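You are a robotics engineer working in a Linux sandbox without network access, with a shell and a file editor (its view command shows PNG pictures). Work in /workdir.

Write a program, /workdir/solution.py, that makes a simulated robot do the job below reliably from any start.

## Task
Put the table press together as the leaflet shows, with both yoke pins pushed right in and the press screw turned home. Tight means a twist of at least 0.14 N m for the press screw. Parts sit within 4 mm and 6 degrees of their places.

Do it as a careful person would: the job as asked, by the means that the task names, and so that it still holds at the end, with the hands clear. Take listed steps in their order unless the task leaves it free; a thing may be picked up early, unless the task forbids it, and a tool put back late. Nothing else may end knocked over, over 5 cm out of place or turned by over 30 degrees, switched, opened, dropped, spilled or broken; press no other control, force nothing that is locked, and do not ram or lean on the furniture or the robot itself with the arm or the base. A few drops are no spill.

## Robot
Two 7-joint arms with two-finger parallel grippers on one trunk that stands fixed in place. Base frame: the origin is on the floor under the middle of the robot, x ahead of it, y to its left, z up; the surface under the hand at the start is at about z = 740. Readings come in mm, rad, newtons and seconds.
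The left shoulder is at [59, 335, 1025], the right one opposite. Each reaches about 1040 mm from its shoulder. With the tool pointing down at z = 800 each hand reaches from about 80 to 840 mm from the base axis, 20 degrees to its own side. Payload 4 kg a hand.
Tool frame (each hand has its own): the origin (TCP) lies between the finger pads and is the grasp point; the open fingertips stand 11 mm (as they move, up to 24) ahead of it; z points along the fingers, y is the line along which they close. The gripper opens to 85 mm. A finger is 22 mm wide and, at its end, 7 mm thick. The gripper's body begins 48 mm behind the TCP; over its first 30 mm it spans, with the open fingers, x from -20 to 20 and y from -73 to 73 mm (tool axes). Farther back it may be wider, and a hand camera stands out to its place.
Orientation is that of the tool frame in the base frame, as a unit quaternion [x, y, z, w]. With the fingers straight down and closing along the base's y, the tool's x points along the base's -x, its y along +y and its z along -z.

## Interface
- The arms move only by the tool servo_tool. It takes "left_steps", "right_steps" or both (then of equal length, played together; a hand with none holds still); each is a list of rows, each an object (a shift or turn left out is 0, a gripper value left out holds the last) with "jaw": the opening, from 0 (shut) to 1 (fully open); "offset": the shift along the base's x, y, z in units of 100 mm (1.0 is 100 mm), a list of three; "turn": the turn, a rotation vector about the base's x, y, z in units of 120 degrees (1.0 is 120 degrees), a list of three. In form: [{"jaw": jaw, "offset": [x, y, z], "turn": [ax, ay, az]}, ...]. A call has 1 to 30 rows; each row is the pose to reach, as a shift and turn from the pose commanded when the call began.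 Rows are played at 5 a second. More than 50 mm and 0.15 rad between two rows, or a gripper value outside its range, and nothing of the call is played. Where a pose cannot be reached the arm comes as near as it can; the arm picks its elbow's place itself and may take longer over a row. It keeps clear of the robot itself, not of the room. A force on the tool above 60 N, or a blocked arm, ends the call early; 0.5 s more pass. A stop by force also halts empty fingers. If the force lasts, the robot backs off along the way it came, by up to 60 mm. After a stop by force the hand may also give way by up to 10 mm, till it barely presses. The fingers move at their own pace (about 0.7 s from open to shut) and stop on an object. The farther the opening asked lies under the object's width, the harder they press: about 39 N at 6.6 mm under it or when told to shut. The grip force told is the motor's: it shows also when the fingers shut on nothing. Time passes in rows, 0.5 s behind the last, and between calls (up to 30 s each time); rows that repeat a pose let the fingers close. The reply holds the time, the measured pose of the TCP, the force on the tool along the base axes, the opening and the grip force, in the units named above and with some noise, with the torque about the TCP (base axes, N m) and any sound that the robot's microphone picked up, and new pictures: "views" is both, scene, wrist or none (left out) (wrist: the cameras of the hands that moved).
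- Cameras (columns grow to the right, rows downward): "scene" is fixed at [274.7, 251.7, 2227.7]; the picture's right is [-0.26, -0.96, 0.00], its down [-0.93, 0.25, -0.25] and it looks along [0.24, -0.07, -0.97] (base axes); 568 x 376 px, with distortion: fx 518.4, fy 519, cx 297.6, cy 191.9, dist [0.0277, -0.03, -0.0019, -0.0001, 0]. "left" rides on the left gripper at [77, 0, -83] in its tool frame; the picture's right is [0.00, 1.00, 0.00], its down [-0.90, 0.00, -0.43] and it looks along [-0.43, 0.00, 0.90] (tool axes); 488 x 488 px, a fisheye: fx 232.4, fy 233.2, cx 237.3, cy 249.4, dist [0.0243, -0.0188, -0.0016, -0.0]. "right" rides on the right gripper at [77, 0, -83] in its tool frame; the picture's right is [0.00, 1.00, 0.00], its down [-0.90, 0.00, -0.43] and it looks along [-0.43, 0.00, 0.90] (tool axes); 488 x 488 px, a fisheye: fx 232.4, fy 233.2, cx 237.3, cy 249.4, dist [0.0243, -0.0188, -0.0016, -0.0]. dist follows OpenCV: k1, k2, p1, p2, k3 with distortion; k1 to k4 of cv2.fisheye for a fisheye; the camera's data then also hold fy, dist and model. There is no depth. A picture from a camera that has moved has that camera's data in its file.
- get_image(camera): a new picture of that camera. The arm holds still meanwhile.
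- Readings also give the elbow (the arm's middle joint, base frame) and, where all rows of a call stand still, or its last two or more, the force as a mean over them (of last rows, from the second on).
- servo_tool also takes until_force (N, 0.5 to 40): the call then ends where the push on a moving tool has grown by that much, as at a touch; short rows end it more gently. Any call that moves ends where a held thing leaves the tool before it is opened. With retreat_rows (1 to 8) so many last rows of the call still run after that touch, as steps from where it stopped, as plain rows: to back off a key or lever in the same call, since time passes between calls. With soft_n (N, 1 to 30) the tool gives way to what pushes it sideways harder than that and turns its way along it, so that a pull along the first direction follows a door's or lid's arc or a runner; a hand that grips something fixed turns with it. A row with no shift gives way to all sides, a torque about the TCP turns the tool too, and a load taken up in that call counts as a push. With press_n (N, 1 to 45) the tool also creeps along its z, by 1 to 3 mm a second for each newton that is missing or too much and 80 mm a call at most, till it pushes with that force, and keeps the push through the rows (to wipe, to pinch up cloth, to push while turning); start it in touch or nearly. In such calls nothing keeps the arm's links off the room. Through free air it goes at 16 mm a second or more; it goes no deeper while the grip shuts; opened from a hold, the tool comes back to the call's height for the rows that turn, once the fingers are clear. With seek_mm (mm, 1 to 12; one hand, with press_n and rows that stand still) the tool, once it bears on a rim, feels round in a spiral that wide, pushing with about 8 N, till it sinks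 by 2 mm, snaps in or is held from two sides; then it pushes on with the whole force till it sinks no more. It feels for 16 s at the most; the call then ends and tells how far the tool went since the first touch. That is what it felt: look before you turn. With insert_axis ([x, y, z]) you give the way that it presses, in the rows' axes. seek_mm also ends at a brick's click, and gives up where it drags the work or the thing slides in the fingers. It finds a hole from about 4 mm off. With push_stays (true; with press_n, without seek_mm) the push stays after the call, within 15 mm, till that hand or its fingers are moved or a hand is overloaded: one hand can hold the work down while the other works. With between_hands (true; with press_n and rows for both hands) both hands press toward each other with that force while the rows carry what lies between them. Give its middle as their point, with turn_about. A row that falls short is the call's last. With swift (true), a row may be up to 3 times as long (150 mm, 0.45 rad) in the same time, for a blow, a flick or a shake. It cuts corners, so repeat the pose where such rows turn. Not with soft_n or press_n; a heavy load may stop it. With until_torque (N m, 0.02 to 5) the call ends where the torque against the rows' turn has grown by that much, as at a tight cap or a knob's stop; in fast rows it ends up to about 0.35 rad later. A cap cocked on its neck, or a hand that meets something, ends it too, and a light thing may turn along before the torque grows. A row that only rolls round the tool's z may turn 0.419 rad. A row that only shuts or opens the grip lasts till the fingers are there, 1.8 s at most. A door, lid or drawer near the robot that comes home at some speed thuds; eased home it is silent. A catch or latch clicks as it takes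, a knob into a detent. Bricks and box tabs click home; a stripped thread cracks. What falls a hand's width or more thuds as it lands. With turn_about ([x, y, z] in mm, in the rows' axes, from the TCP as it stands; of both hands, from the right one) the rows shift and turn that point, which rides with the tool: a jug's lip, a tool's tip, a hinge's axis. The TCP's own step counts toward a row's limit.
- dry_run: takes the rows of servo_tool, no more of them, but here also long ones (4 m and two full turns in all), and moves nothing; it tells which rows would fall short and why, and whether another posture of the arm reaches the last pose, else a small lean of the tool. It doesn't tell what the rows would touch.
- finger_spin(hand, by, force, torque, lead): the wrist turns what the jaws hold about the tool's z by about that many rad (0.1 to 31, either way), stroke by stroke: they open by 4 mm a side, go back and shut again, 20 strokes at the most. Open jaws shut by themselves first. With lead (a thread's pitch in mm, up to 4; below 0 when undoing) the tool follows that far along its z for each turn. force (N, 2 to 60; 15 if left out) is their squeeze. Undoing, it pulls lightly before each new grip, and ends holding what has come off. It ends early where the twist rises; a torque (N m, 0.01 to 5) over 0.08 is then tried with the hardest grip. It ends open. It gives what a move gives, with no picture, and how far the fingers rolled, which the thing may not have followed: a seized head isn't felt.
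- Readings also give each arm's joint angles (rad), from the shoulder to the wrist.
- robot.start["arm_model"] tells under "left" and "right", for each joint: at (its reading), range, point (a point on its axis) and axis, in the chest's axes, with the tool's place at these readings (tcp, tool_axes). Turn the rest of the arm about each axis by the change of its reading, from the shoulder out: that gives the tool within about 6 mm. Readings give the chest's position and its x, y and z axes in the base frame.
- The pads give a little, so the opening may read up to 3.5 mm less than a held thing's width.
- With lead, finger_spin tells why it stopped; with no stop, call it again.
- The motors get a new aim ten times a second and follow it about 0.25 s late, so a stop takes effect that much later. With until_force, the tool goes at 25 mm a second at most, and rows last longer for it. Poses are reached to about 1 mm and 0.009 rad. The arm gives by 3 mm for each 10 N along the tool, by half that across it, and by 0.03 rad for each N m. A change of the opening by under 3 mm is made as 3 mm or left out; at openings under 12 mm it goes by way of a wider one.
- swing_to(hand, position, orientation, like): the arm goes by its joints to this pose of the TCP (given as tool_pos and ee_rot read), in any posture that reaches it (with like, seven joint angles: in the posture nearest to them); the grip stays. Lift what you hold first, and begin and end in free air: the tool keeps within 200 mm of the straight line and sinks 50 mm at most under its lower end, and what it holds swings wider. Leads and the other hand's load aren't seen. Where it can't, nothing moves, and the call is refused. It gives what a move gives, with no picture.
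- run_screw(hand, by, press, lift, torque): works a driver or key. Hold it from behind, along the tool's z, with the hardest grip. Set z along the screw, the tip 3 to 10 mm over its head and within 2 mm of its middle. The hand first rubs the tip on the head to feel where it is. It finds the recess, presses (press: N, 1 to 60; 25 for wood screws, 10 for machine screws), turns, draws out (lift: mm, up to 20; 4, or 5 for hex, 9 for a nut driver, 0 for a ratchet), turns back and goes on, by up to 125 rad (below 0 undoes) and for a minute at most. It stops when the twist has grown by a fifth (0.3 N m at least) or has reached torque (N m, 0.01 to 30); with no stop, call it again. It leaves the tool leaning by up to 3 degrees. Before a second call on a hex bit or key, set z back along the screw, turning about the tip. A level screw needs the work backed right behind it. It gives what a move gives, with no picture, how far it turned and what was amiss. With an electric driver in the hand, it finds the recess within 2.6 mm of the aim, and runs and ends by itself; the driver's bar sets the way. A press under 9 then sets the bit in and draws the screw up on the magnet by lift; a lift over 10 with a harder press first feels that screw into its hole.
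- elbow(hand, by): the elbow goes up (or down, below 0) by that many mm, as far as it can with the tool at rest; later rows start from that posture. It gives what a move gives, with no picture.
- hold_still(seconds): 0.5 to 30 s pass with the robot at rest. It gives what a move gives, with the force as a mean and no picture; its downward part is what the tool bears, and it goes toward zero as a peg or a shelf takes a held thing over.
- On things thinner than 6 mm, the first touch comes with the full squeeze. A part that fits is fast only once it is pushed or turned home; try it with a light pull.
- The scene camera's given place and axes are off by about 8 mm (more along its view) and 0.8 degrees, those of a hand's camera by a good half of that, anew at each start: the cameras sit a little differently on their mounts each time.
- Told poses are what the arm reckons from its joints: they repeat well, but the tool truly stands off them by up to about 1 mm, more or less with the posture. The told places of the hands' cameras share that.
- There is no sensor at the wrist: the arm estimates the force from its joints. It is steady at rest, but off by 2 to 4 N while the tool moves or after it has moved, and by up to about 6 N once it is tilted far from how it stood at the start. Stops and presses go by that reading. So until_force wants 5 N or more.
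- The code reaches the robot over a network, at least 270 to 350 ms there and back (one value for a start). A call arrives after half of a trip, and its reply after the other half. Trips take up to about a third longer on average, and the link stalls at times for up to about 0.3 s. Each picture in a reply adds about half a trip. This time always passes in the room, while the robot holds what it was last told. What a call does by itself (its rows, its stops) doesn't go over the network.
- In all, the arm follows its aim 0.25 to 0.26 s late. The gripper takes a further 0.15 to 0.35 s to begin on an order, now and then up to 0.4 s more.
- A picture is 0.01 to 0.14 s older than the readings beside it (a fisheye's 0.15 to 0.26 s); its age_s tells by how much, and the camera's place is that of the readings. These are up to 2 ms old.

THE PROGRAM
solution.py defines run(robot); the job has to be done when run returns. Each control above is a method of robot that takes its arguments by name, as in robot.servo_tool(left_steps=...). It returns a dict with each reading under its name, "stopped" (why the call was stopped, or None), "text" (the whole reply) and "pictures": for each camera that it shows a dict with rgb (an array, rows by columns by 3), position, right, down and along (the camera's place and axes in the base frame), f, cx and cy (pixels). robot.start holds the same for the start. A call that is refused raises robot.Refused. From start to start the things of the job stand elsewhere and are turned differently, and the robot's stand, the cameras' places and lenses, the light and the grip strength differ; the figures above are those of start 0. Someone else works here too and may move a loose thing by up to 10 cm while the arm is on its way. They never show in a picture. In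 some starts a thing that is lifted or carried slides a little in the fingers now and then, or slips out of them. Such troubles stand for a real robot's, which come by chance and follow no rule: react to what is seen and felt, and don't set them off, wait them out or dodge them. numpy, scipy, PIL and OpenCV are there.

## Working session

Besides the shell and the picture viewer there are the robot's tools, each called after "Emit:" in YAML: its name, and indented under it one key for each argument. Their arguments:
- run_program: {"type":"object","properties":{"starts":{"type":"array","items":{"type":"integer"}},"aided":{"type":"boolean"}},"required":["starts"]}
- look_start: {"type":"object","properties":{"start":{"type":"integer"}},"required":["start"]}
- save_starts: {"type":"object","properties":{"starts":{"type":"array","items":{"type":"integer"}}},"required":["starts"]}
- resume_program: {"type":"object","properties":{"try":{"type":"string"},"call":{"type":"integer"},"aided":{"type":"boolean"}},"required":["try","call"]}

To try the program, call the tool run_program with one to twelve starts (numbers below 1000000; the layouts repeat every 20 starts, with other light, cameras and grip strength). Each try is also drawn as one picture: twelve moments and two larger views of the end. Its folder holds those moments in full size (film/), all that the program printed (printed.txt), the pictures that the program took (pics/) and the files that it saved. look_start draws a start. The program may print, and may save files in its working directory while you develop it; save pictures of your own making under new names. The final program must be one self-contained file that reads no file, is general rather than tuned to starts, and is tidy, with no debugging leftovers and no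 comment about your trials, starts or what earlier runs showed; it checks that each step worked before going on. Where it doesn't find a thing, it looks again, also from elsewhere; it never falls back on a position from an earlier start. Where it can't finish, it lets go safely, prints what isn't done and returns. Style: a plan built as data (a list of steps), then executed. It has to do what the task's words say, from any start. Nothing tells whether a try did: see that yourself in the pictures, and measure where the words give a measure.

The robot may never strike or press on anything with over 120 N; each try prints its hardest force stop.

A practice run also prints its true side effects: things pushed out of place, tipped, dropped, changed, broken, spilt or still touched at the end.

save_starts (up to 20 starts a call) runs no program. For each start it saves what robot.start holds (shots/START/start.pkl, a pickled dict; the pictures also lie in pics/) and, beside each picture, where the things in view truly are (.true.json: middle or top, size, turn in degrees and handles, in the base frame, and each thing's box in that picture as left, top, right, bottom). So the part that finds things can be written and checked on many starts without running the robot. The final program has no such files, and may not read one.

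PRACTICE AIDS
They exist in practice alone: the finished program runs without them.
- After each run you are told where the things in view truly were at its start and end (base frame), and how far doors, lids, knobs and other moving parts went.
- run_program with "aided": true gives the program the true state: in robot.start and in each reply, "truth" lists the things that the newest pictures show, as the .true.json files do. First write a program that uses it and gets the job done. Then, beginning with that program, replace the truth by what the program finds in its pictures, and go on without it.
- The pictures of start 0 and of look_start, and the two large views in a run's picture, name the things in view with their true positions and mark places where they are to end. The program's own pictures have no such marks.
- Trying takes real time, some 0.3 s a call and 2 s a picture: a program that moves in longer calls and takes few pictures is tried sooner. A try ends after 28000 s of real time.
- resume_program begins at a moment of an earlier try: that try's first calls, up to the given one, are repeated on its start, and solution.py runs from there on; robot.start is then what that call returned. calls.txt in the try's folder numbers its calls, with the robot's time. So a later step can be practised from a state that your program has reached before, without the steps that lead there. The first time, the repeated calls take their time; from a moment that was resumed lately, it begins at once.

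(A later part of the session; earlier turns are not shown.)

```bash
    return sorted(points, key=lambda p: (round(length(p), 1), heading(p)))[:count]


def feel_in(hand, seat, home, count):
    """Tries at the mouth, here and there, till the part goes in; then pushes it home."""
    across = frame((0, 0, 0), X + Y, hand.base[:3, :3] @ seat.way)[:3, :3]

    def tool_at(offset, depth):
        return shift(*(across @ (*offset, depth - seat.depth))) @ home @ inverse(hand.load.held)

    def depth_now():
        return seat.depth + (hand.at - tool_at((0, 0), seat.depth)[:3, 3]) @ across[:, 2]

    def along(distance):
        return shift(*(across[:, 2] * distance)) @ hand.pose

    rim = 0.0
    hand.move(tool_at((0, 0), -seat.hover), tool_at((0, 0), -12), step=25)
    for n, offset in enumerate(spiral(seat.pitch, count)):
        hand.move(tool_at(offset, rim - 4))
        hand.move(tool_at(offset, rim + 8), step=2.5, until_force=6)
        first = depth_now()
        if first > rim + 5:
            hand.move(along(seat.depth + 4 - first), step=3, until_force=seat.push, soft_n=3)
            trace(f"  peck {n} {offset} {first:.1f} then {depth_now():.1f}/{seat.depth}", hand.force, (inverse(home) @ hand.pose @ hand.load.held)[:3, 3])  # DEV
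            if depth_now() > seat.depth - 3:
                return True
        else:  # DEV
            trace(f"  peck {n} {offset} {first:.1f}")  # DEV
        if n == 0 and first < rim + 5:
            rim = min(first - 1.5, 0.0)
        hand.move(along(rim - 4 - depth_now()), step=5)
    hand.move(along(-seat.hover - depth_now()), step=10)
    return False


def let_go(hand):
    """Opens the fingers and draws them off. Returns the part where it was left."""
    load, hand.load = hand.load, None
    part = Part(load.kind, hand.pose @ load.held)
    hand.set_opening(load.job.hold.opening - 2)
    hand.move(backed_off(hand.pose), step=15)
    return part


def put_in(bench, job):
    hand, seat = job.hand, job.seat
    for count in (19, 37):
        home = hand.base @ seat.home @ job.put
        hover = seat.out(hand.base, seat.depth + seat.hover) @ home
        TAG[0] = "held " + job.part.kind.name  # DEV
        if job.part.kind is STAVE:
            hover[:2, 3] = hand.base[:2, 3]
        bench.travel(hand, hover @ inverse(hand.load.held))
        view = hand.look()
        look_at_load(hand, view)
        if job.part.kind is STAVE:
            home[:2, 3] = apply(look_at_base(bench, hand, view), seat.home[:3, 3] * (1, 1, 0))[:2]
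        if feel_in(hand, seat, home, count):
            return let_go(hand)
    raise Failed(f"the {job.part.kind.name} does not go into its place")


def put_back(bench, hand):
    """Sets a part down where it was picked up."""
    load = hand.load
    seat = Seat(inverse(hand.base) @ load.origin, -Z, 24.0 if load.job.part.fixture else 8.0, 25.0, 1.5, [HERE], 8.0)
    bench.travel(hand, seat.out(hand.base, seat.depth + seat.hover) @ load.origin @ inverse(load.held))
    if not feel_in(hand, seat, load.origin, 7):
        hand.move(load.origin @ inverse(load.held), step=3, until_force=8)
    bench.loose.append(Part(load.kind, let_go(hand).pose, load.job.part.fixture))


def seen_in_place(bench, hand, part, seat):
    """How far short of home pictures show a part; None if they do not show it."""
    axes = frame(part.middle, X + Y, -hand.base[:3, :3] @ seat.way)
    TAG[0] = "placed " + part.kind.name  # DEV
    fit = refit([hand.look()], part.kind, part.pose, (1, 1, 3, 1, 1, 2), bench.solids(), axes, reaches=(6, 4, 2.5, 1.5))
    note("placed", fit, part.pose)  # DEV
    return (fit.pose[:3, 3] - part.pose[:3, 3]) @ axes[:3, 2] if fit.share > 0.3 else None


def fit_part(bench, kind, seats):
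    """Brings one part of this kind into one of these seats."""
    seats = [seat for seat in seats if seat not in bench.filled]
    bench.search(kind)
    if kind is SCREW:
        TAG[0] = "around screw"  # DEV
        bench.look_around(bench.of_kind(kind)[0].middle, [BLOCK, SCREW])
        bench.search(kind)
    job = choose_job(bench, bench.of_kind(kind), seats)
    if job is None:
        raise Failed(f"no hand can bring the {kind.name} to its place")
    pick_up(bench, job)
    put_in(bench, job)
    part = Part(kind, job.hand.base @ job.seat.home @ job.put)
    if kind is SCREW:
        part = Part(kind, shift(z=NUT_TOP + THREAD_LENGTH - SHAFT_LENGTH - part.pose[2, 3]) @ part.pose)
    seen_in_place(bench, job.hand, part, job.seat)
    bench.fitted.append(part)
    bench.filled.add(job.seat)
E
cat > src/85_screw.py <<'E'


# ---------------------------------------------------------------- turning the screw

NUT_TOP = TABLE + 207.0
THREAD_LENGTH, THREAD_PITCH = 9.0, 1.75
TIGHT = 0.32                    # N m, well over what is asked for


def twist(hand):
    hand.call("hold_still", seconds=1.0)
    return hand.moment[2]


def turn_home(bench):
    """Turns the screw by its hub, half a turn at a time, till it is tight on the nut."""
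    screw = bench.fitted[-1]
    hand = bench.use(min(bench.hands, key=lambda h: length((screw.middle - h.chain.shoulder)[:2])))
    top = np.array([*hand.base[:2, 3], NUT_TOP + SCREW_LENGTH - SHAFT_LENGTH])
    first = heading(hand.outward(top)) + hand.side * 150 + 90
    bar = heading(screw.pose[:3, 0])
    TAG[0] = "turn"  # DEV
    for stroke in range(24):
        yaw = first + wrap(bar - first, 180)
        grip = tool_pose(top + 4 * Z, yaw)
        if stroke == 0:
            bench.travel(hand, shift(z=55) @ grip, FULL_OPENING)
            hand.look()
            hand.move(grip, step=12, until_force=10)
        else:
            hand.play(turning_path(hand.pose, grip, round((180 - wrap(yaw - yaw_and_lean(hand.pose)[0])) / 360), TRAVEL_STEP))
            hand.look()
        hand.set_opening(0)
        free = twist(hand)
        stopped = hand.play([hand.pose @ turn(Z, angle) for angle in range(12, 181, 12)], press_n=4, until_torque=0.25)
        bar = yaw_and_lean(hand.pose)[0]
        trace(f"  stroke {stroke} {hand.opening} {where(hand.pose)} free {free:.2f} now {hand.moment[2]:.2f}", hand.force, hand.joints[6], str(stopped)[:60])  # DEV
        if stopped:
            for _ in range(16):
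                hand.move(hand.pose @ turn(Z, 3.0))
                now = twist(hand)
                trace(f"    more {where(hand.pose)} {now:.2f} {hand.opening}")  # DEV
                if now - free > TIGHT:
                    break
            hand.set_opening(FULL_OPENING)
            trace(f"    open {twist(hand):.2f}")  # DEV
            if now - hand.moment[2] > TIGHT - 0.07:
                hand.move(shift(z=55) @ hand.pose, step=15)
                hand.look()
                return
        hand.set_opening(FULL_OPENING)
    raise Failed("the screw does not come tight")
E
cat > src/90_plan.py <<'E'


# ---------------------------------------------------------------- the plan

def upright(height):
    return shift(z=height - FLOOR_TOP)


SLOT_DEPTH, PIN_HOLE = 21.6, TABLE + 46.0
STAVE_TOP = FLOOR_TOP - SLOT_DEPTH + STAVE_LENGTH
HOOP_TOP = STAVE_TOP + 3.3

SLOTS = [Seat(spin @ shift(y=SLOT_RADIUS) @ upright(STAVE_TOP), -Z, SLOT_DEPTH, 90, 1.4, spins(180), 10) for spin in spins(30)]
ON_STAVES = [Seat(upright(HOOP_TOP), -Z, 16, 30, 3.0, spins(30), 10)]
ON_FLOOR = [Seat(HERE, -Z, HOOP_TOP - FLOOR_TOP, 25, 2.5, spins(15), 10)]
SOCKETS = [Seat(upright(NUT_TOP), -Z, SOCKET_TOP + YOKE_HEIGHT - NUT_TOP, 25, 1.8, spins(180))]
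PIN_HOLES = [Seat(upright(PIN_HOLE) @ frame((-SOCKET_HALF[0], side * SOCKET_Y, 0), Z, X), X, PIN_LENGTH, 20, 1.3, spins(10), 15)
             for side in (1, -1)]
NUT = [Seat(upright(NUT_TOP - 22), -Z, 22, 25, 1.3, spins(15), 8)]


@dataclass
class Step:
    name: str
    action: Callable
    arguments: tuple = ()
    tries: int = 5


PLAN = [
    Step("find the base", find_base, tries=2),
    Step("look over the table", survey, tries=2),
    *[Step(f"stand stave {n} in a slot", fit_part, (STAVE, SLOTS)) for n in range(1, 13)],
    Step("put the hoop over the staves", fit_part, (HOOP, ON_STAVES)),
    Step("put the pressing plate inside", fit_part, (PLATE, ON_FLOOR)),
    Step("stand the yoke in its sockets", fit_part, (YOKE, SOCKETS)),
    *[Step(f"push pin {n} right in", fit_part, (PIN, PIN_HOLES)) for n in (1, 2)],
    Step("put the press screw into the nut", fit_part, (SCREW, NUT)),
    Step("turn the press screw home", turn_home, tries=3),
]


def free_hands(bench):
    """Sets down what a hand still holds."""
    for hand in bench.hands:
        if hand.load:
            try:
                if hand.opening > hand.load.width - 5:
                    put_back(bench, hand)
            except (Failed, bench.robot.Refused) as trouble:
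                print(f"could not put the {hand.load.kind.name} back: {trouble}")
            hand.load = None


def carry_out(bench, step):
    for _ in range(step.tries):
        try:
            trace("STEP", step.name, round(bench.busy.reply["t"]), "call", CALLS[0]); checkpoint(bench, step)  # DEV
            step.action(bench, *step.arguments)
            return True
        except (Failed, bench.robot.Refused) as trouble:
            print(f"{step.name}: {trouble}")
            trace("TROUBLE", step.name, trouble)  # DEV
            free_hands(bench)
    return False


def run(robot):
    bench = Bench(robot)
    done = sum(1 for _ in itertools.takewhile(lambda step: carry_out(bench, step), PLAN))
    for hand in bench.hands:
        try:
            bench.park(hand)
        except (Failed, robot.Refused) as trouble:
            print(f"parking the {hand.name} hand: {trouble}")
    print("not done: " + "; ".join(step.name for step in PLAN[done:]) if PLAN[done:] else "the press is assembled")
E
sed -i 's/        self.mount = Mount()\n//' src/40_hand.py
python3 - <<'E'
s=open('/workdir/src/40_hand.py').read()
s=s.replace("        self.mount = Mount()\n","        self.mount = Mount()\n        self.rest = tool_pose((330, self.side * 440, 1100), self.side * 45)\n")
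open('/workdir/src/40_hand.py','w').write(s)
E
cat > dev/devtools.py <<'E'


# ---------------------------------------------------------------- DEV
import pickle, time, traceback
np.set_printoptions(suppress=True, precision=2, linewidth=250)
LOG, TAG, CALLS, POINTS = [], ["start"], [0], []
_trace = open("trace.txt", "w") if __name__ != "core" else None
QUIET = [False]
def trace(*a):
    if not QUIET[0]: print(*a, file=_trace, flush=True)
_look = Hand.look
def _logged(self):
    v = _look(self)
    pic = self.reply["pictures"][self.name]
    LOG.append(dict(tag=TAG[0], hand=self.name, pic={k: pic[k] for k in pic if k != "rgb"}, rgb=np.asarray(pic["rgb"], np.uint8), tool=self.pose, w=self.opening,
                    t=self.reply["t"], truth={}, q=self.joints))
    return v
Hand.look = _logged
def note(what, fit, guess):
    d = inverse(guess) @ fit.pose
    LOG[-1]["truth"][what] = (guess, fit.pose)
    trace(f"  {what} #{len(LOG) - 1} {fit.share:.2f} {fit.count}", d[:3, 3].round(1), np.degrees(rotvec(d[:3, :3])).round(1))
ALL_SEATS = SLOTS + ON_STAVES + ON_FLOOR + SOCKETS + PIN_HOLES + NUT
def state(bench):
    S = lambda ss: [(s.pose, s.half, s.round) for s in ss]
    P = lambda ps: [(p.kind.name, p.pose, S(p.fixture)) for p in ps]
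    return dict(hands={h.name: dict(offset=h.mount.offset, balance=h.mount.balance, base=h.base) for h in bench.hands}, base=bench.base,
                loose=P(bench.loose), fitted=P(bench.fitted), fixtures=S(bench.fixtures), filled=[ALL_SEATS.index(s) for s in bench.filled], busy=bench.busy.name)
def restore(bench, s):
    S = lambda ss: [Solid(*x) for x in ss]
    K = {k.name: k for k in COUNTS}
    P = lambda ps: [Part(K[n], p, S(f)) for n, p, f in ps]
    for h in bench.hands:
        d = s["hands"][h.name]; h.mount.offset, h.mount.balance, h.base = d["offset"], d["balance"], d["base"]
    bench.base = s["base"]; bench.press = [solid.moved(bench.base) for solid in BASE_SOLIDS + LEAFLET]
    bench.loose, bench.fitted, bench.fixtures = P(s["loose"]), P(s["fitted"]), S(s["fixtures"])
    bench.filled = {ALL_SEATS[i] for i in s["filled"]}; bench.busy = getattr(bench, s["busy"])
BENCH = []
def checkpoint(bench, step):
    BENCH[:] = [bench]
    POINTS.append(dict(step=step.name, call=CALLS[0], state=state(bench)))
def where(p):
    y, l = yaw_and_lean(p)
    return f"{p[:3,3].round()} yaw {y:.0f} lean {l.round()}"
class Counting:
    def __init__(self, robot): self._r = robot; self.start = robot.start; self.Refused = robot.Refused
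    def __getattr__(self, name):
        f = getattr(self._r, name)
        def call(**k):
            CALLS[0] += 1
            r = f(**k)
            if r["stopped"] and "asked" not in r["stopped"]: trace("   STOP", name, r["stopped"][:200])
            for line in r["text"].split("\n"):
                if "sound" in line or "hear" in line or "microphone" in line: trace("   SOUND", line[:200])
            return r
        return call
_run = run
RESUME, SKIP, EXTRA = None, (), None
def run(robot):
    global PLAN
    t0 = time.time()
    PLAN = [s for s in PLAN if not any(w in s.name for w in SKIP)]
    if RESUME:
        CALLS[0] = RESUME["call"]
        PLAN = [Step("restore", lambda b: restore(b, RESUME["state"]))] + PLAN[[s.name for s in PLAN].index(RESUME["step"]):]
    if EXTRA: PLAN.append(Step("extra", EXTRA, tries=1))
    try:
        _run(Counting(robot))
    except Exception:
        traceback.print_exc(); trace("CRASH", traceback.format_exc()[-600:])
    trace("END real", round(time.time() - t0), "cpu", round(time.process_time()))
    pickle.dump(dict(log=LOG, hands=state(BENCH[0])["hands"], points=POINTS, end=state(BENCH[0])), open("log.pkl", "wb"))
E
cat > dev/build.sh <<'E'
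#!/bin/bash
# build.sh [extra dev file | final]
cd /workdir; cat src/[0-9]*.py dev/devtools.py > dev/core.py
if [ "$1" = final ]; then cat src/[0-9]*.py | grep -v '# DEV$' > solution.py; else cat dev/core.py $1 > solution.py; fi
python3 -m py_compile solution.py
E
cat > dev/embed.py <<'E'
"embed.py run step-name [nth] : prints RESUME literal; the call number goes to stderr"
import sys,pickle,base64,zlib
d=pickle.load(open(f'/workdir/runs/{sys.argv[1]}/log.pkl','rb'))
p=[p for p in d['points'] if sys.argv[2] in p['step']][int(sys.argv[3]) if len(sys.argv)>3 else 0]
print(p['step'],'call',p['call'],file=sys.stderr)
print('RESUME = pickle.loads(__import__("zlib").decompress(__import__("base64").b64decode("%s")))'%base64.b64encode(zlib.compress(pickle.dumps(p))).decode())
E
dev/build.sh
cat > dev/t_plan.py <<'E'
import sys; sys.path.insert(0,'/workdir/dev')
from off import *
class Rb: pass
def bench_of(L):
    f=f'/tmp/bench{L}.pkl'
    r=Rb(); r.start=pickle.load(open(f'/workdir/shots/{L}/start.pkl','rb')); B=Bench(r)
    import os
    if os.path.exists(f): restore(B,pickle.load(open(f,'rb'))); return B
    vs,H=load(SURVEYS[L])
    for h in B.hands: h.base=H[h.name]['base']
    B.base=B.right.base; B.press=[s.moved(B.base) for s in BASE_SOLIDS+LEAFLET]; y=B.base[1,3]
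    for h in (B.right,B.left):
        B.take_stock([v for v in vs if v.name=='survey' and v.hand==h.name],(WORK_AREA[0], sorted((y - h.side * 70, y + h.side * 900))),list(COUNTS))
    pickle.dump(state(B),open(f,'wb')); return B
if __name__=='__main__':
  for L in map(int,sys.argv[1:]):
    QUIET[0]=True; t=time.time(); B=bench_of(L); out=[f"{L} t{time.time()-t:.0f} missing { {k.name:B.missing(k) for k in COUNTS if B.missing(k)} }"]
    for st in PLAN:
        if st.action is not fit_part: continue
        kind,seats=st.arguments; t=time.time()
        if not B.of_kind(kind): out.append('\n   NONE '+kind.name); continue
        j=choose_job(B,B.of_kind(kind),[s for s in seats if s not in B.filled])
        if j is None: out.append('\n   NOJOB '+kind.name); continue
        a=j.part.pose@j.take@j.hold.tool; p=j.hand.base@j.seat.home@j.put@j.hold.tool
        if kind is STAVE: out.append(f"{j.hand.name[0]}{j.hold.cost:.0f}")
        else: out.append(f"| {kind.name[-5:]} {j.hand.name[0]} c{j.hold.cost:.0f} {angle_between(a[:3,2],-Z):.0f}/{angle_between(p[:3,2],-Z):.0f} a{j.hand.awkwardness(a):.0f}/{j.hand.awkwardness(p):.0f} {time.time()-t:.0f}s")
        B.forget(j.part); B.fitted.append(Part(kind,j.hand.base@j.seat.home@j.put)); B.filled.add(j.seat); B.busy=j.hand
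    print(*out,flush=True)
E
export OMP_NUM_THREADS=1 OPENBLAS_NUM_THREADS=1; (timeout 550 python3 dev/t_plan.py 0 1 2 3 4 5 6 7 8 9 > /tmp/o1 2>&1 &  timeout 550 python3 dev/t_plan.py 10 11 12 14 15 16 17 18 19 > /tmp/o2 2>&1; wait); cat /tmp/o1 /tmp/o2
```

```text
0 t8 missing {} l203 l0 l0 l0 l0 l0 l0 l0 l0 r0 r0 r0 | hoop l c0 0/0 a0/0 1s | plate l c3 10/10 a0/0 0s | yoke r c4 15/15 a0/0 0s | pin l c9 0/20 a0/1 1s | pin l c12 10/31 a0/23 1s | screw r c6 20/20 a0/0 0s
1 t17 missing {} r0 r0 r0 r0 l0 l0 l0 l0 l0 l0 l0 l0 | hoop l c0 0/0 a0/0 1s | plate l c0 0/0 a0/0 0s | yoke r c2 5/5 a0/0 0s | pin l c9 0/30 a0/0 2s | pin l c9 0/30 a0/31 1s 
   NOJOB press screw
2 t12 missing {} r0 r0 r0 r0 r0 r0 l0 l0 l0 l0 l0 l0 | hoop l c0 0/0 a0/0 0s | plate l c0 0/0 a0/0 0s | yoke r c0 0/0 a0/0 0s | pin l c3 0/20 a0/13 2s | pin l c0 0/40 a0/0 1s | screw r c0 0/0 a0/0 0s
3 t8 missing {} r3 r3 l0 l0 l0 l0 l0 l0 l0 l0 l0 l0 | hoop l c0 0/0 a0/0 1s | plate l c6 20/20 a0/0 0s | yoke r c6 20/20 a0/0 0s | pin l c9 0/20 a0/31 2s | pin l c9 0/30 a0/5 1s | screw r c38 21/60 a0/0 0s
4 t10 missing {} r0 r0 l0 l0 l0 l0 l0 l0 l0 l0 l0 l0 | hoop l c0 0/0 a0/0 1s | plate l c0 0/0 a0/0 0s | yoke r c4 15/15 a0/0 0s | pin l c9 0/20 a0/37 2s | pin l c9 0/40 a0/3 1s | screw r c123 10/90 a0/0 0s
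5 t11 missing {} r0 r0 r0 r0 r0 r0 l0 l0 l0 l0 l0 l0 | hoop l c0 0/0 a0/0 1s | plate l c0 0/0 a0/0 1s | yoke r c0 0/0 a0/0 0s | pin l c9 0/30 a0/0 2s | pin l c9 0/30 a0/16 1s | screw r c0 0/0 a0/0 0s
6 t10 missing {} l0 l0 l0 l0 l0 l0 l0 l0 l0 l0 l0 l0 | hoop l c0 0/0 a0/0 1s | plate l c0 0/0 a0/0 0s | yoke r c4 15/15 a0/0 0s | pin r c9 0/30 a0/0 2s | pin l c9 0/20 a3/37 1s | screw l c123 12/90 a0/0 0s
7 t7 missing {} r3 r3 l0 l0 l0 l0 l0 l0 l0 l0 l0 l0 | hoop l c0 0/0 a0/0 1s | plate l c3 10/10 a0/0 0s | yoke r c6 20/20 a0/0 0s | pin r c9 0/30 a0/0 2s | pin l c9 0/30 a14/31 1s | screw l c38 21/60 a0/0 0s
8 t11 missing {'yoke': 1} 
   NOJOB stave 
   NOJOB stave 
   NOJOB stave 
   NOJOB stave 
   NOJOB stave 
   NOJOB stave 
   NOJOB stave 
   NOJOB stave 
   NOJOB stave 
   NOJOB stave 
   NOJOB stave 
   NOJOB stave 
   NOJOB hoop 
   NOJOB pressing plate 
   NONE yoke 
   NOJOB pin 
   NOJOB pin 
   NOJOB press screw
9 t10 missing {} r0 r0 r0 r0 r0 r0 l0 l0 l0 l0 l0 l0 | hoop l c0 0/0 a0/0 0s | plate l c0 0/0 a0/0 0s | yoke r c0 1/0 a0/0 0s | pin r c12 14/22 a0/0 1s | pin l c9 0/20 a0/0 1s | screw r c32 1/80 a0/0 1s
10 t10 missing {} r0 r0 r0 r0 r0 r0 l0 l0 l0 l0 l0 l0 | hoop l c0 0/0 a0/0 1s | plate l c0 0/0 a0/0 0s | yoke r c0 0/0 a0/0 0s | pin l c9 0/30 a0/22 1s | pin l c9 0/30 a0/0 1s | screw r c29 9/90 a0/0 1s
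11 t10 missing {} r0 r0 r0 r0 r0 r0 l0 l0 l0 l0 l0 l0 | hoop l c0 0/0 a0/0 1s | plate l c0 0/0 a0/0 0s | yoke r c2 5/5 a0/0 0s | pin r c9 0/30 a0/0 2s | pin l c9 0/20 a0/30 1s | screw r c38 21/60 a0/0 0s
12 t8 missing {} r0 r0 r0 r0 r0 l0 l0 l0 l0 l0 l0 l0 | hoop l c0 0/0 a0/0 0s | plate l c0 0/0 a0/0 0s | yoke r c2 5/5 a0/0 0s | pin l c10 11/21 a0/0 1s | pin l c14 15/33 a0/16 1s 
   NOJOB press screw
14 t8 missing {} l203 l203 l0 l0 l0 l0 l0 r0 r0 r0 r0 r0 | hoop l c0 0/0 a0/0 1s | plate l c0 0/0 a0/0 0s | yoke r c2 5/5 a0/0 0s | pin r c9 0/30 a30/6 1s | pin l c6 10/30 a0/20 1s | screw r c134 16/90 a0/0 0s
15 t10 missing {} r0 r0 r0 r0 r0 r0 l0 l0 l0 l0 l0 l0 | hoop l c0 0/0 a0/0 0s | plate l c0 0/0 a0/0 0s | yoke r c2 5/5 a0/0 0s | pin l c14 15/33 a0/21 2s | pin l c9 0/20 a0/0 1s | screw r c123 14/90 a0/0 0s
16 t11 missing {} r0 r0 r0 r0 r0 r0 l0 l0 l0 l0 l0 l0 | hoop l c0 0/0 a0/0 1s | plate l c0 0/0 a0/0 0s | yoke r c0 0/0 a0/0 0s | pin r c9 0/30 a0/0 2s | pin l c9 0/20 a0/23 1s | screw r c61 12/70 a0/0 0s
17 t10 missing {} r0 r0 r0 r0 r0 r0 r0 l0 l0 l0 l0 l0 | hoop l c0 0/0 a0/0 0s | plate l c0 0/0 a0/0 0s | yoke r c0 0/0 a0/0 0s | pin r c12 14/22 a6/0 2s | pin l c9 0/20 a0/0 1s | screw r c55 1/80 a0/0 0s
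18 t10 missing {} r0 r0 r0 r0 r0 r0 l0 l0 l0 l0 l0 l0 | hoop l c0 0/0 a0/0 1s | plate l c0 0/0 a0/0 1s | yoke r c0 0/0 a0/0 0s | pin r c9 0/30 a0/0 2s | pin l c9 0/40 a1/23 1s | screw r c32 3/80 a0/0 1s
19 t10 missing {} r0 r0 r0 r0 r0 r0 l0 l0 l0 l0 l0 l0 | hoop l c0 0/0 a0/0 1s | plate l c0 0/0 a0/0 0s | yoke r c2 5/5 a0/0 0s | pin r c9 0/30 a0/0 2s | pin l c9 0/20 a0/30 1s | screw r c29 10/80 a0/0 1s
```

```bash
cd /workdir && ls -la . src dev && wc -l src/* && cat src/10_geometry.py src/20_chain.py src/25_solids.py
```

```text
.:
total 124
drwxr-xr-x 10 agent agent  4096 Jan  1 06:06 .
drwxr-xr-x 22 root  root   4096 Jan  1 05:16 ..
drwxr-xr-x  2 agent agent  4096 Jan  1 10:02 __pycache__
drwxr-xr-x  2 agent agent  4096 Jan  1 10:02 dev
drwxr-xr-x  2 agent agent  4096 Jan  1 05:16 pics
drwxr-xr-x 41 agent agent  4096 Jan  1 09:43 runs
drwxr-xr-x 22 agent agent  4096 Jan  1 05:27 shots
-rw-r--r--  1 agent agent 84837 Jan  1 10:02 solution.py
drwxr-xr-x  2 agent agent  4096 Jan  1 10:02 src
drwxr-xr-x  3 agent agent  4096 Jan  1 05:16 start0
drwxr-xr-x  2 agent agent  4096 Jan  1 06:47 v

dev:
total 208
drwxr-xr-x  2 agent agent  4096 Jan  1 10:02 .
drwxr-xr-x 10 agent agent  4096 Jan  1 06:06 ..
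-rwxr-xr-x  1 agent agent   263 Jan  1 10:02 build.sh
-rw-r--r--  1 agent agent 84837 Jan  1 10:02 core.py
-rw-r--r--  1 agent agent  3611 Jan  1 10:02 devtools.py
-rw-r--r--  1 agent agent   489 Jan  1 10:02 embed.py
-rw-r--r--  1 agent agent  2539 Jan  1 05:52 explib.py
-rw-r--r--  1 agent agent  4677 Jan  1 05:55 fit0.py
-rw-r--r--  1 agent agent  2553 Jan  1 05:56 fit1.py
-rw-r--r--  1 agent agent  3266 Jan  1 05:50 geo.py
-rw-r--r--  1 agent agent   860 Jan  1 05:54 kin.py
-rw-r--r--  1 agent agent   522 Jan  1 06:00 ld.py
-rw-r--r--  1 agent agent  6108 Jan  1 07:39 m_hoop.py
-rw-r--r--  1 agent agent  6344 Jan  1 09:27 m_pin.py
-rw-r--r--  1 agent agent  5624 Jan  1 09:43 m_screw.py
-rw-r--r--  1 agent agent   676 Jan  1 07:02 m_self.py
-rw-r--r--  1 agent agent  6529 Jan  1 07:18 m_stave.py
-rw-r--r--  1 agent agent   915 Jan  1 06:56 m_survey.py
-rw-r--r--  1 agent agent  5601 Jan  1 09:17 m_yoke.py
-rw-r--r--  1 agent agent   569 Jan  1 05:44 mont.py
-rw-r--r--  1 agent agent   415 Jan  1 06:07 mount17.pkl
-rw-r--r--  1 agent agent   415 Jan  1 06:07 mount2.pkl
-rw-r--r--  1 agent agent  2221 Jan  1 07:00 off.py
-rw-r--r--  1 agent agent  5781 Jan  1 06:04 t_core.py
-rw-r--r--  1 agent agent  1778 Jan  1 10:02 t_plan.py

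src:
total 108
drwxr-xr-x  2 agent agent  4096 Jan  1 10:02 .
drwxr-xr-x 10 agent agent  4096 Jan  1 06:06 ..
-rw-r--r--  1 agent agent  3002 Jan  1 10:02 10_geometry.py
-rw-r--r--  1 agent agent  2907 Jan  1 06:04 20_chain.py
-rw-r--r--  1 agent agent  3697 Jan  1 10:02 25_solids.py
-rw-r--r--  1 agent agent 15517 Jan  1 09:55 30_vision.py
-rw-r--r--  1 agent agent 10642 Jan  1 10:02 40_hand.py
-rw-r--r--  1 agent agent  4472 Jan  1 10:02 50_base.py
-rw-r--r--  1 agent agent 16615 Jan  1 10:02 60_parts.py
-rw-r--r--  1 agent agent  6487 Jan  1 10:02 70_bench.py
-rw-r--r--  1 agent agent 12766 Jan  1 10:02 80_fit.py
-rw-r--r--  1 agent agent  2222 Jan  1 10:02 85_screw.py
-rw-r--r--  1 agent agent  2899 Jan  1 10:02 90_plan.py
  119 src/10_geometry.py
   65 src/20_chain.py
   82 src/25_solids.py
  350 src/30_vision.py
  214 src/40_hand.py
   89 src/50_base.py
  346 src/60_parts.py
  139 src/70_bench.py
  278 src/80_fit.py
   52 src/85_screw.py
   76 src/90_plan.py
 1810 total
"""Puts the table press together: staves, hoop, plate, yoke, pins and screw.

Lengths are in mm and angles in degrees unless a name says otherwise.
A pose is a 4 x 4 matrix in the robot's base frame.
"""
import functools
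import itertools
from dataclasses import dataclass, field
from typing import Callable

import cv2
import numpy as np
from scipy.ndimage import map_coordinates
from scipy.optimize import least_squares, linear_sum_assignment
from scipy.spatial.transform import Rotation


class Failed(Exception):
    """A step did not work."""


class Slipped(Failed):
    """The part has left the fingers."""


# ---------------------------------------------------------------- geometry

X, Y, Z = np.eye(3)
HERE = np.eye(4)


def unit(v):
    v = np.asarray(v, float)
    return v / (np.linalg.norm(v, axis=-1, keepdims=True) + 1e-12)


def length(v):
    return float(np.linalg.norm(v))


def wrap(angle, period=360.0):
    return (angle + period / 2) % period - period / 2


def rotation(rotvec):
    return cv2.Rodrigues(np.asarray(rotvec, float))[0]


def rotvec(matrix):
    return Rotation.from_matrix(matrix).as_rotvec()


def pose(position=(0, 0, 0), axes=None):
    result = np.eye(4)
    result[:3, 3] = position
    if axes is not None:
        result[:3, :3] = axes
    return result


def shift(x=0.0, y=0.0, z=0.0):
    return pose((x, y, z))


def turn(axis, angle):
    return pose(axes=rotation(np.radians(angle) * np.asarray(axis, float)))


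def flat(x, y, z, yaw=0.0):
    """An upright pose."""
    return shift(x, y, z) @ turn(Z, yaw)


def frame(position, x_hint, z_axis):
    """The pose with this z axis, and with its x axis as near the hint as can be."""
    z_axis = unit(z_axis)
    y_axis = unit(np.cross(z_axis, x_hint))
    return pose(position, np.column_stack([np.cross(y_axis, z_axis), y_axis, z_axis]))


def inverse(p):
    return pose(-p[:3, 3] @ p[:3, :3], p[:3, :3].T)


def apply(p, points):
    return np.asarray(points, float) @ p[:3, :3].T + p[:3, 3]


def nudged(p, step):
    """The pose shifted by step[:3] and turned by step[3:], both in its own axes."""
    return p @ pose(step[:3], rotation(np.radians(step[3:])))


def gap(a, b):
    """Distance and angle between two poses."""
    return length(a[:3, 3] - b[:3, 3]), np.degrees(length(rotvec(a[:3, :3].T @ b[:3, :3])))


def heading(v):
    return float(np.degrees(np.arctan2(v[1], v[0])))


def angle_between(a, b):
    return float(np.degrees(np.arccos(np.clip(unit(a) @ unit(b), -1, 1))))


FINGERS_DOWN = turn(Y, 180)


def tool_pose(position, yaw=0.0, lean=(0.0, 0.0)):
    """Fingers down, camera looking toward yaw, then the fingertips leant toward lean (x, y)."""
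    return shift(*position) @ turn(np.array([lean[1], -lean[0], 0.0]), 1) @ turn(Z, yaw) @ FINGERS_DOWN


def yaw_and_lean(p):
    """The inverse of tool_pose."""
    lean = unit(p[:2, 2]) * angle_between(p[:3, 2], -Z)
    upright = turn(np.array([lean[1], -lean[0], 0.0]), -1) @ p
    return heading(-upright[:3, 0]), lean


# ---------------------------------------------------------------- the arms

WRIST_BEHIND_TCP = 309.5
EASY_REACH = (300.0, 712.0)


class Chain:
    """One arm's kinematics, to foresee which moves it can make."""

    def __init__(self, start, name):
        model = start["arm_model"][name]
        chest = pose(start["chest position"], np.array(start["chest axes"]).T)
        self.zero = np.array(model["at"])
        self.low, self.high = np.array(model["range"]).T
        self.points = apply(chest, model["point"])
        self.axes = unit(np.array(model["axis"]) @ chest[:3, :3].T)
        self.tool = chest @ frame(model["tcp"], model["tool_axes"][0], model["tool_axes"][2])
        self.shoulder = np.array([*self.points[0][:2], self.points[1][2]])

    def forward(self, joints):
        """The tool's pose, and each joint's point and axis."""
        axes, origin = np.eye(3), np.zeros(3)
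        points, directions = np.empty((7, 3)), np.empty((7, 3))
        for i in range(7):
            points[i] = axes @ self.points[i] + origin
            directions[i] = axes @ self.axes[i]
            axes = axes @ rotation(self.axes[i] * (joints[i] - self.zero[i]))
            origin = points[i] - axes @ self.points[i]
        return pose(origin, axes) @ self.tool, points, directions

    def follow(self, joints, poses):
        """The joint angles along a row of near poses; None if the arm cannot follow."""
        joints, track = np.array(joints, float), []
        for goal in poses:
            for _ in range(8):
                tool, points, axes = self.forward(joints)
                error = np.r_[(goal[:3, 3] - tool[:3, 3]) / 300, rotvec(goal[:3, :3] @ tool[:3, :3].T)]
                if length(error) < 0.004:
                    break
                jacobian = np.vstack([np.cross(axes, tool[:3, 3] - points).T / 300, axes.T])
                joints = joints + jacobian.T @ np.linalg.solve(jacobian @ jacobian.T + 1e-3 * np.eye(6), error)
            else:
                return None
            track.append(joints)
        return np.array(track)

    def room(self, joints):
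        """How far, in rad, the joints stay from their ends."""
        return float(np.minimum(joints - self.low, self.high - joints).min())

    def strain(self, tool):
        """By how many mm a pose lies outside the arm's easy reach."""
        wrist = tool[:3, 3] - WRIST_BEHIND_TCP * tool[:3, 2]
        distance = length(wrist - self.shoulder)
        return max(0.0, distance - EASY_REACH[1], EASY_REACH[0] - distance)

    def swivel(self, joints):
        """The elbow's angle from straight up, about the line from shoulder to wrist."""
        points = self.forward(joints)[1]
        line = unit(points[5] - self.shoulder)
        up = unit(Z - line * line[2])
        elbow = points[3] - self.shoulder
        return float(np.degrees(np.arctan2(np.cross(up, elbow) @ line, up @ elbow)))


# ---------------------------------------------------------------- keeping clear of things

TABLE = 740.0


@dataclass
class Solid:
    """A box, or a cylinder about its z axis."""
    pose: np.ndarray
    half: tuple
    round: bool = False

    def distance(self, points):
        local = np.abs(apply(inverse(self.pose), points))
        beyond = local - self.half
        if self.round:
            beyond = np.column_stack([np.hypot(local[:, 0], local[:, 1]) - self.half[0], beyond[:, 2]])
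        return np.linalg.norm(beyond.clip(0), axis=1) + np.minimum(beyond.max(1), 0)

    def bounds(self):
        reach = np.abs(self.pose[:3, :3]) @ self.half
        return np.array([self.pose[:3, 3] - reach, self.pose[:3, 3] + reach])

    def moved(self, p):
        return Solid(p @ self.pose, self.half, self.round)

    def points(self):
        """Points on its edges."""
        if self.round:
            ring = self.half[0] * np.array([(np.cos(a), np.sin(a)) for a in np.radians(np.arange(0, 360, 20))])
        else:
            corners = np.array([(1, 1), (1, -1), (-1, -1), (-1, 1), (1, 1)]) * self.half[:2]
            ring = np.vstack([np.linspace(a, b, int(length(b - a) / 15) + 1, endpoint=False)
                              for a, b in zip(corners, corners[1:])])
        heights = np.linspace(-self.half[2], self.half[2], int(self.half[2] / 8) + 2)
        return apply(self.pose, [(*xy, z) for xy in ring for z in heights])


def box(part, half_x, half_y, low, high):
    return Solid(part @ shift(z=(low + high) / 2), (half_x, half_y, (high - low) / 2))


def cylinder(part, radius, low, high):
    return Solid(part @ shift(z=(low + high) / 2), (radius, radius, (high - low) / 2), True)


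def fingertip(opening):
    """How far the fingertips stand ahead of the TCP."""
    return 24.5 - 57.0 * (1 - np.sqrt(1 - ((opening / 2 - 5) / 57.0) ** 2))


@functools.cache
def hand_points(opening):
    """Points on the outside of the gripper, its camera and the wrist, in the tool frame."""
    half, tip = opening / 2, fingertip(opening)
    profile = np.array([(19, 0, -48), (19, 14, -52), (19, half + 3, tip - 46), (11, half, tip - 38), (11, half, tip),
                        (11, half + 8, tip), (11, half + 8, tip - 34), (14, half + 14, tip - 42),
                        (14, half + 32, tip - 44), (14, 65 + opening / 8, -68 - 0.3 * opening), (19, 44, -100)])
    line = np.vstack([np.linspace(a, b, int(length(b - a) / 5) + 2) for a, b in zip(profile, profile[1:])])
    points = [line * (x, y, 1) for x in (-1, -0.5, 0, 0.5, 1) for y in (-1, 1)]
    points += [[(40 * np.cos(a), 40 * np.sin(a), z)] for a in np.arange(0, 6.28, 0.3) for z in range(-330, -100, 12)]
    for low, high in (((62, -17, -122), (104, 17, -86)), ((38, -48, -173), (80, 48, -149)), ((-58, -17, -126), (-35, 17, -86))):
        points.append(list(itertools.product(*(np.linspace(a, b, int((b - a) / 10) + 2) for a, b in zip(low, high)))))
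    return np.vstack(points)


def clearance(points, solids, enough=30.0):
    """The least distance of some points from these solids, as far as it is under enough."""
    least = enough
    if solids:
        lows, highs = np.array([solid.bounds for solid in solids]).transpose(1, 0, 2) + [[[-enough]], [[enough]]]
        points = points[points[:, 2] < highs[:, 2].max()]
        near = (highs > points.min(0, initial=np.inf)).all(1) & (lows < points.max(0, initial=-np.inf)).all(1)
        for k in np.flatnonzero(near):
            least = solids[k].distance(points[((points > lows[k]) & (points < highs[k])).all(1)]).min(initial=least)
    return float(least)


TABLE_TOP = box(flat(600, 100, TABLE), 2000, 2000, -200, 0)
```

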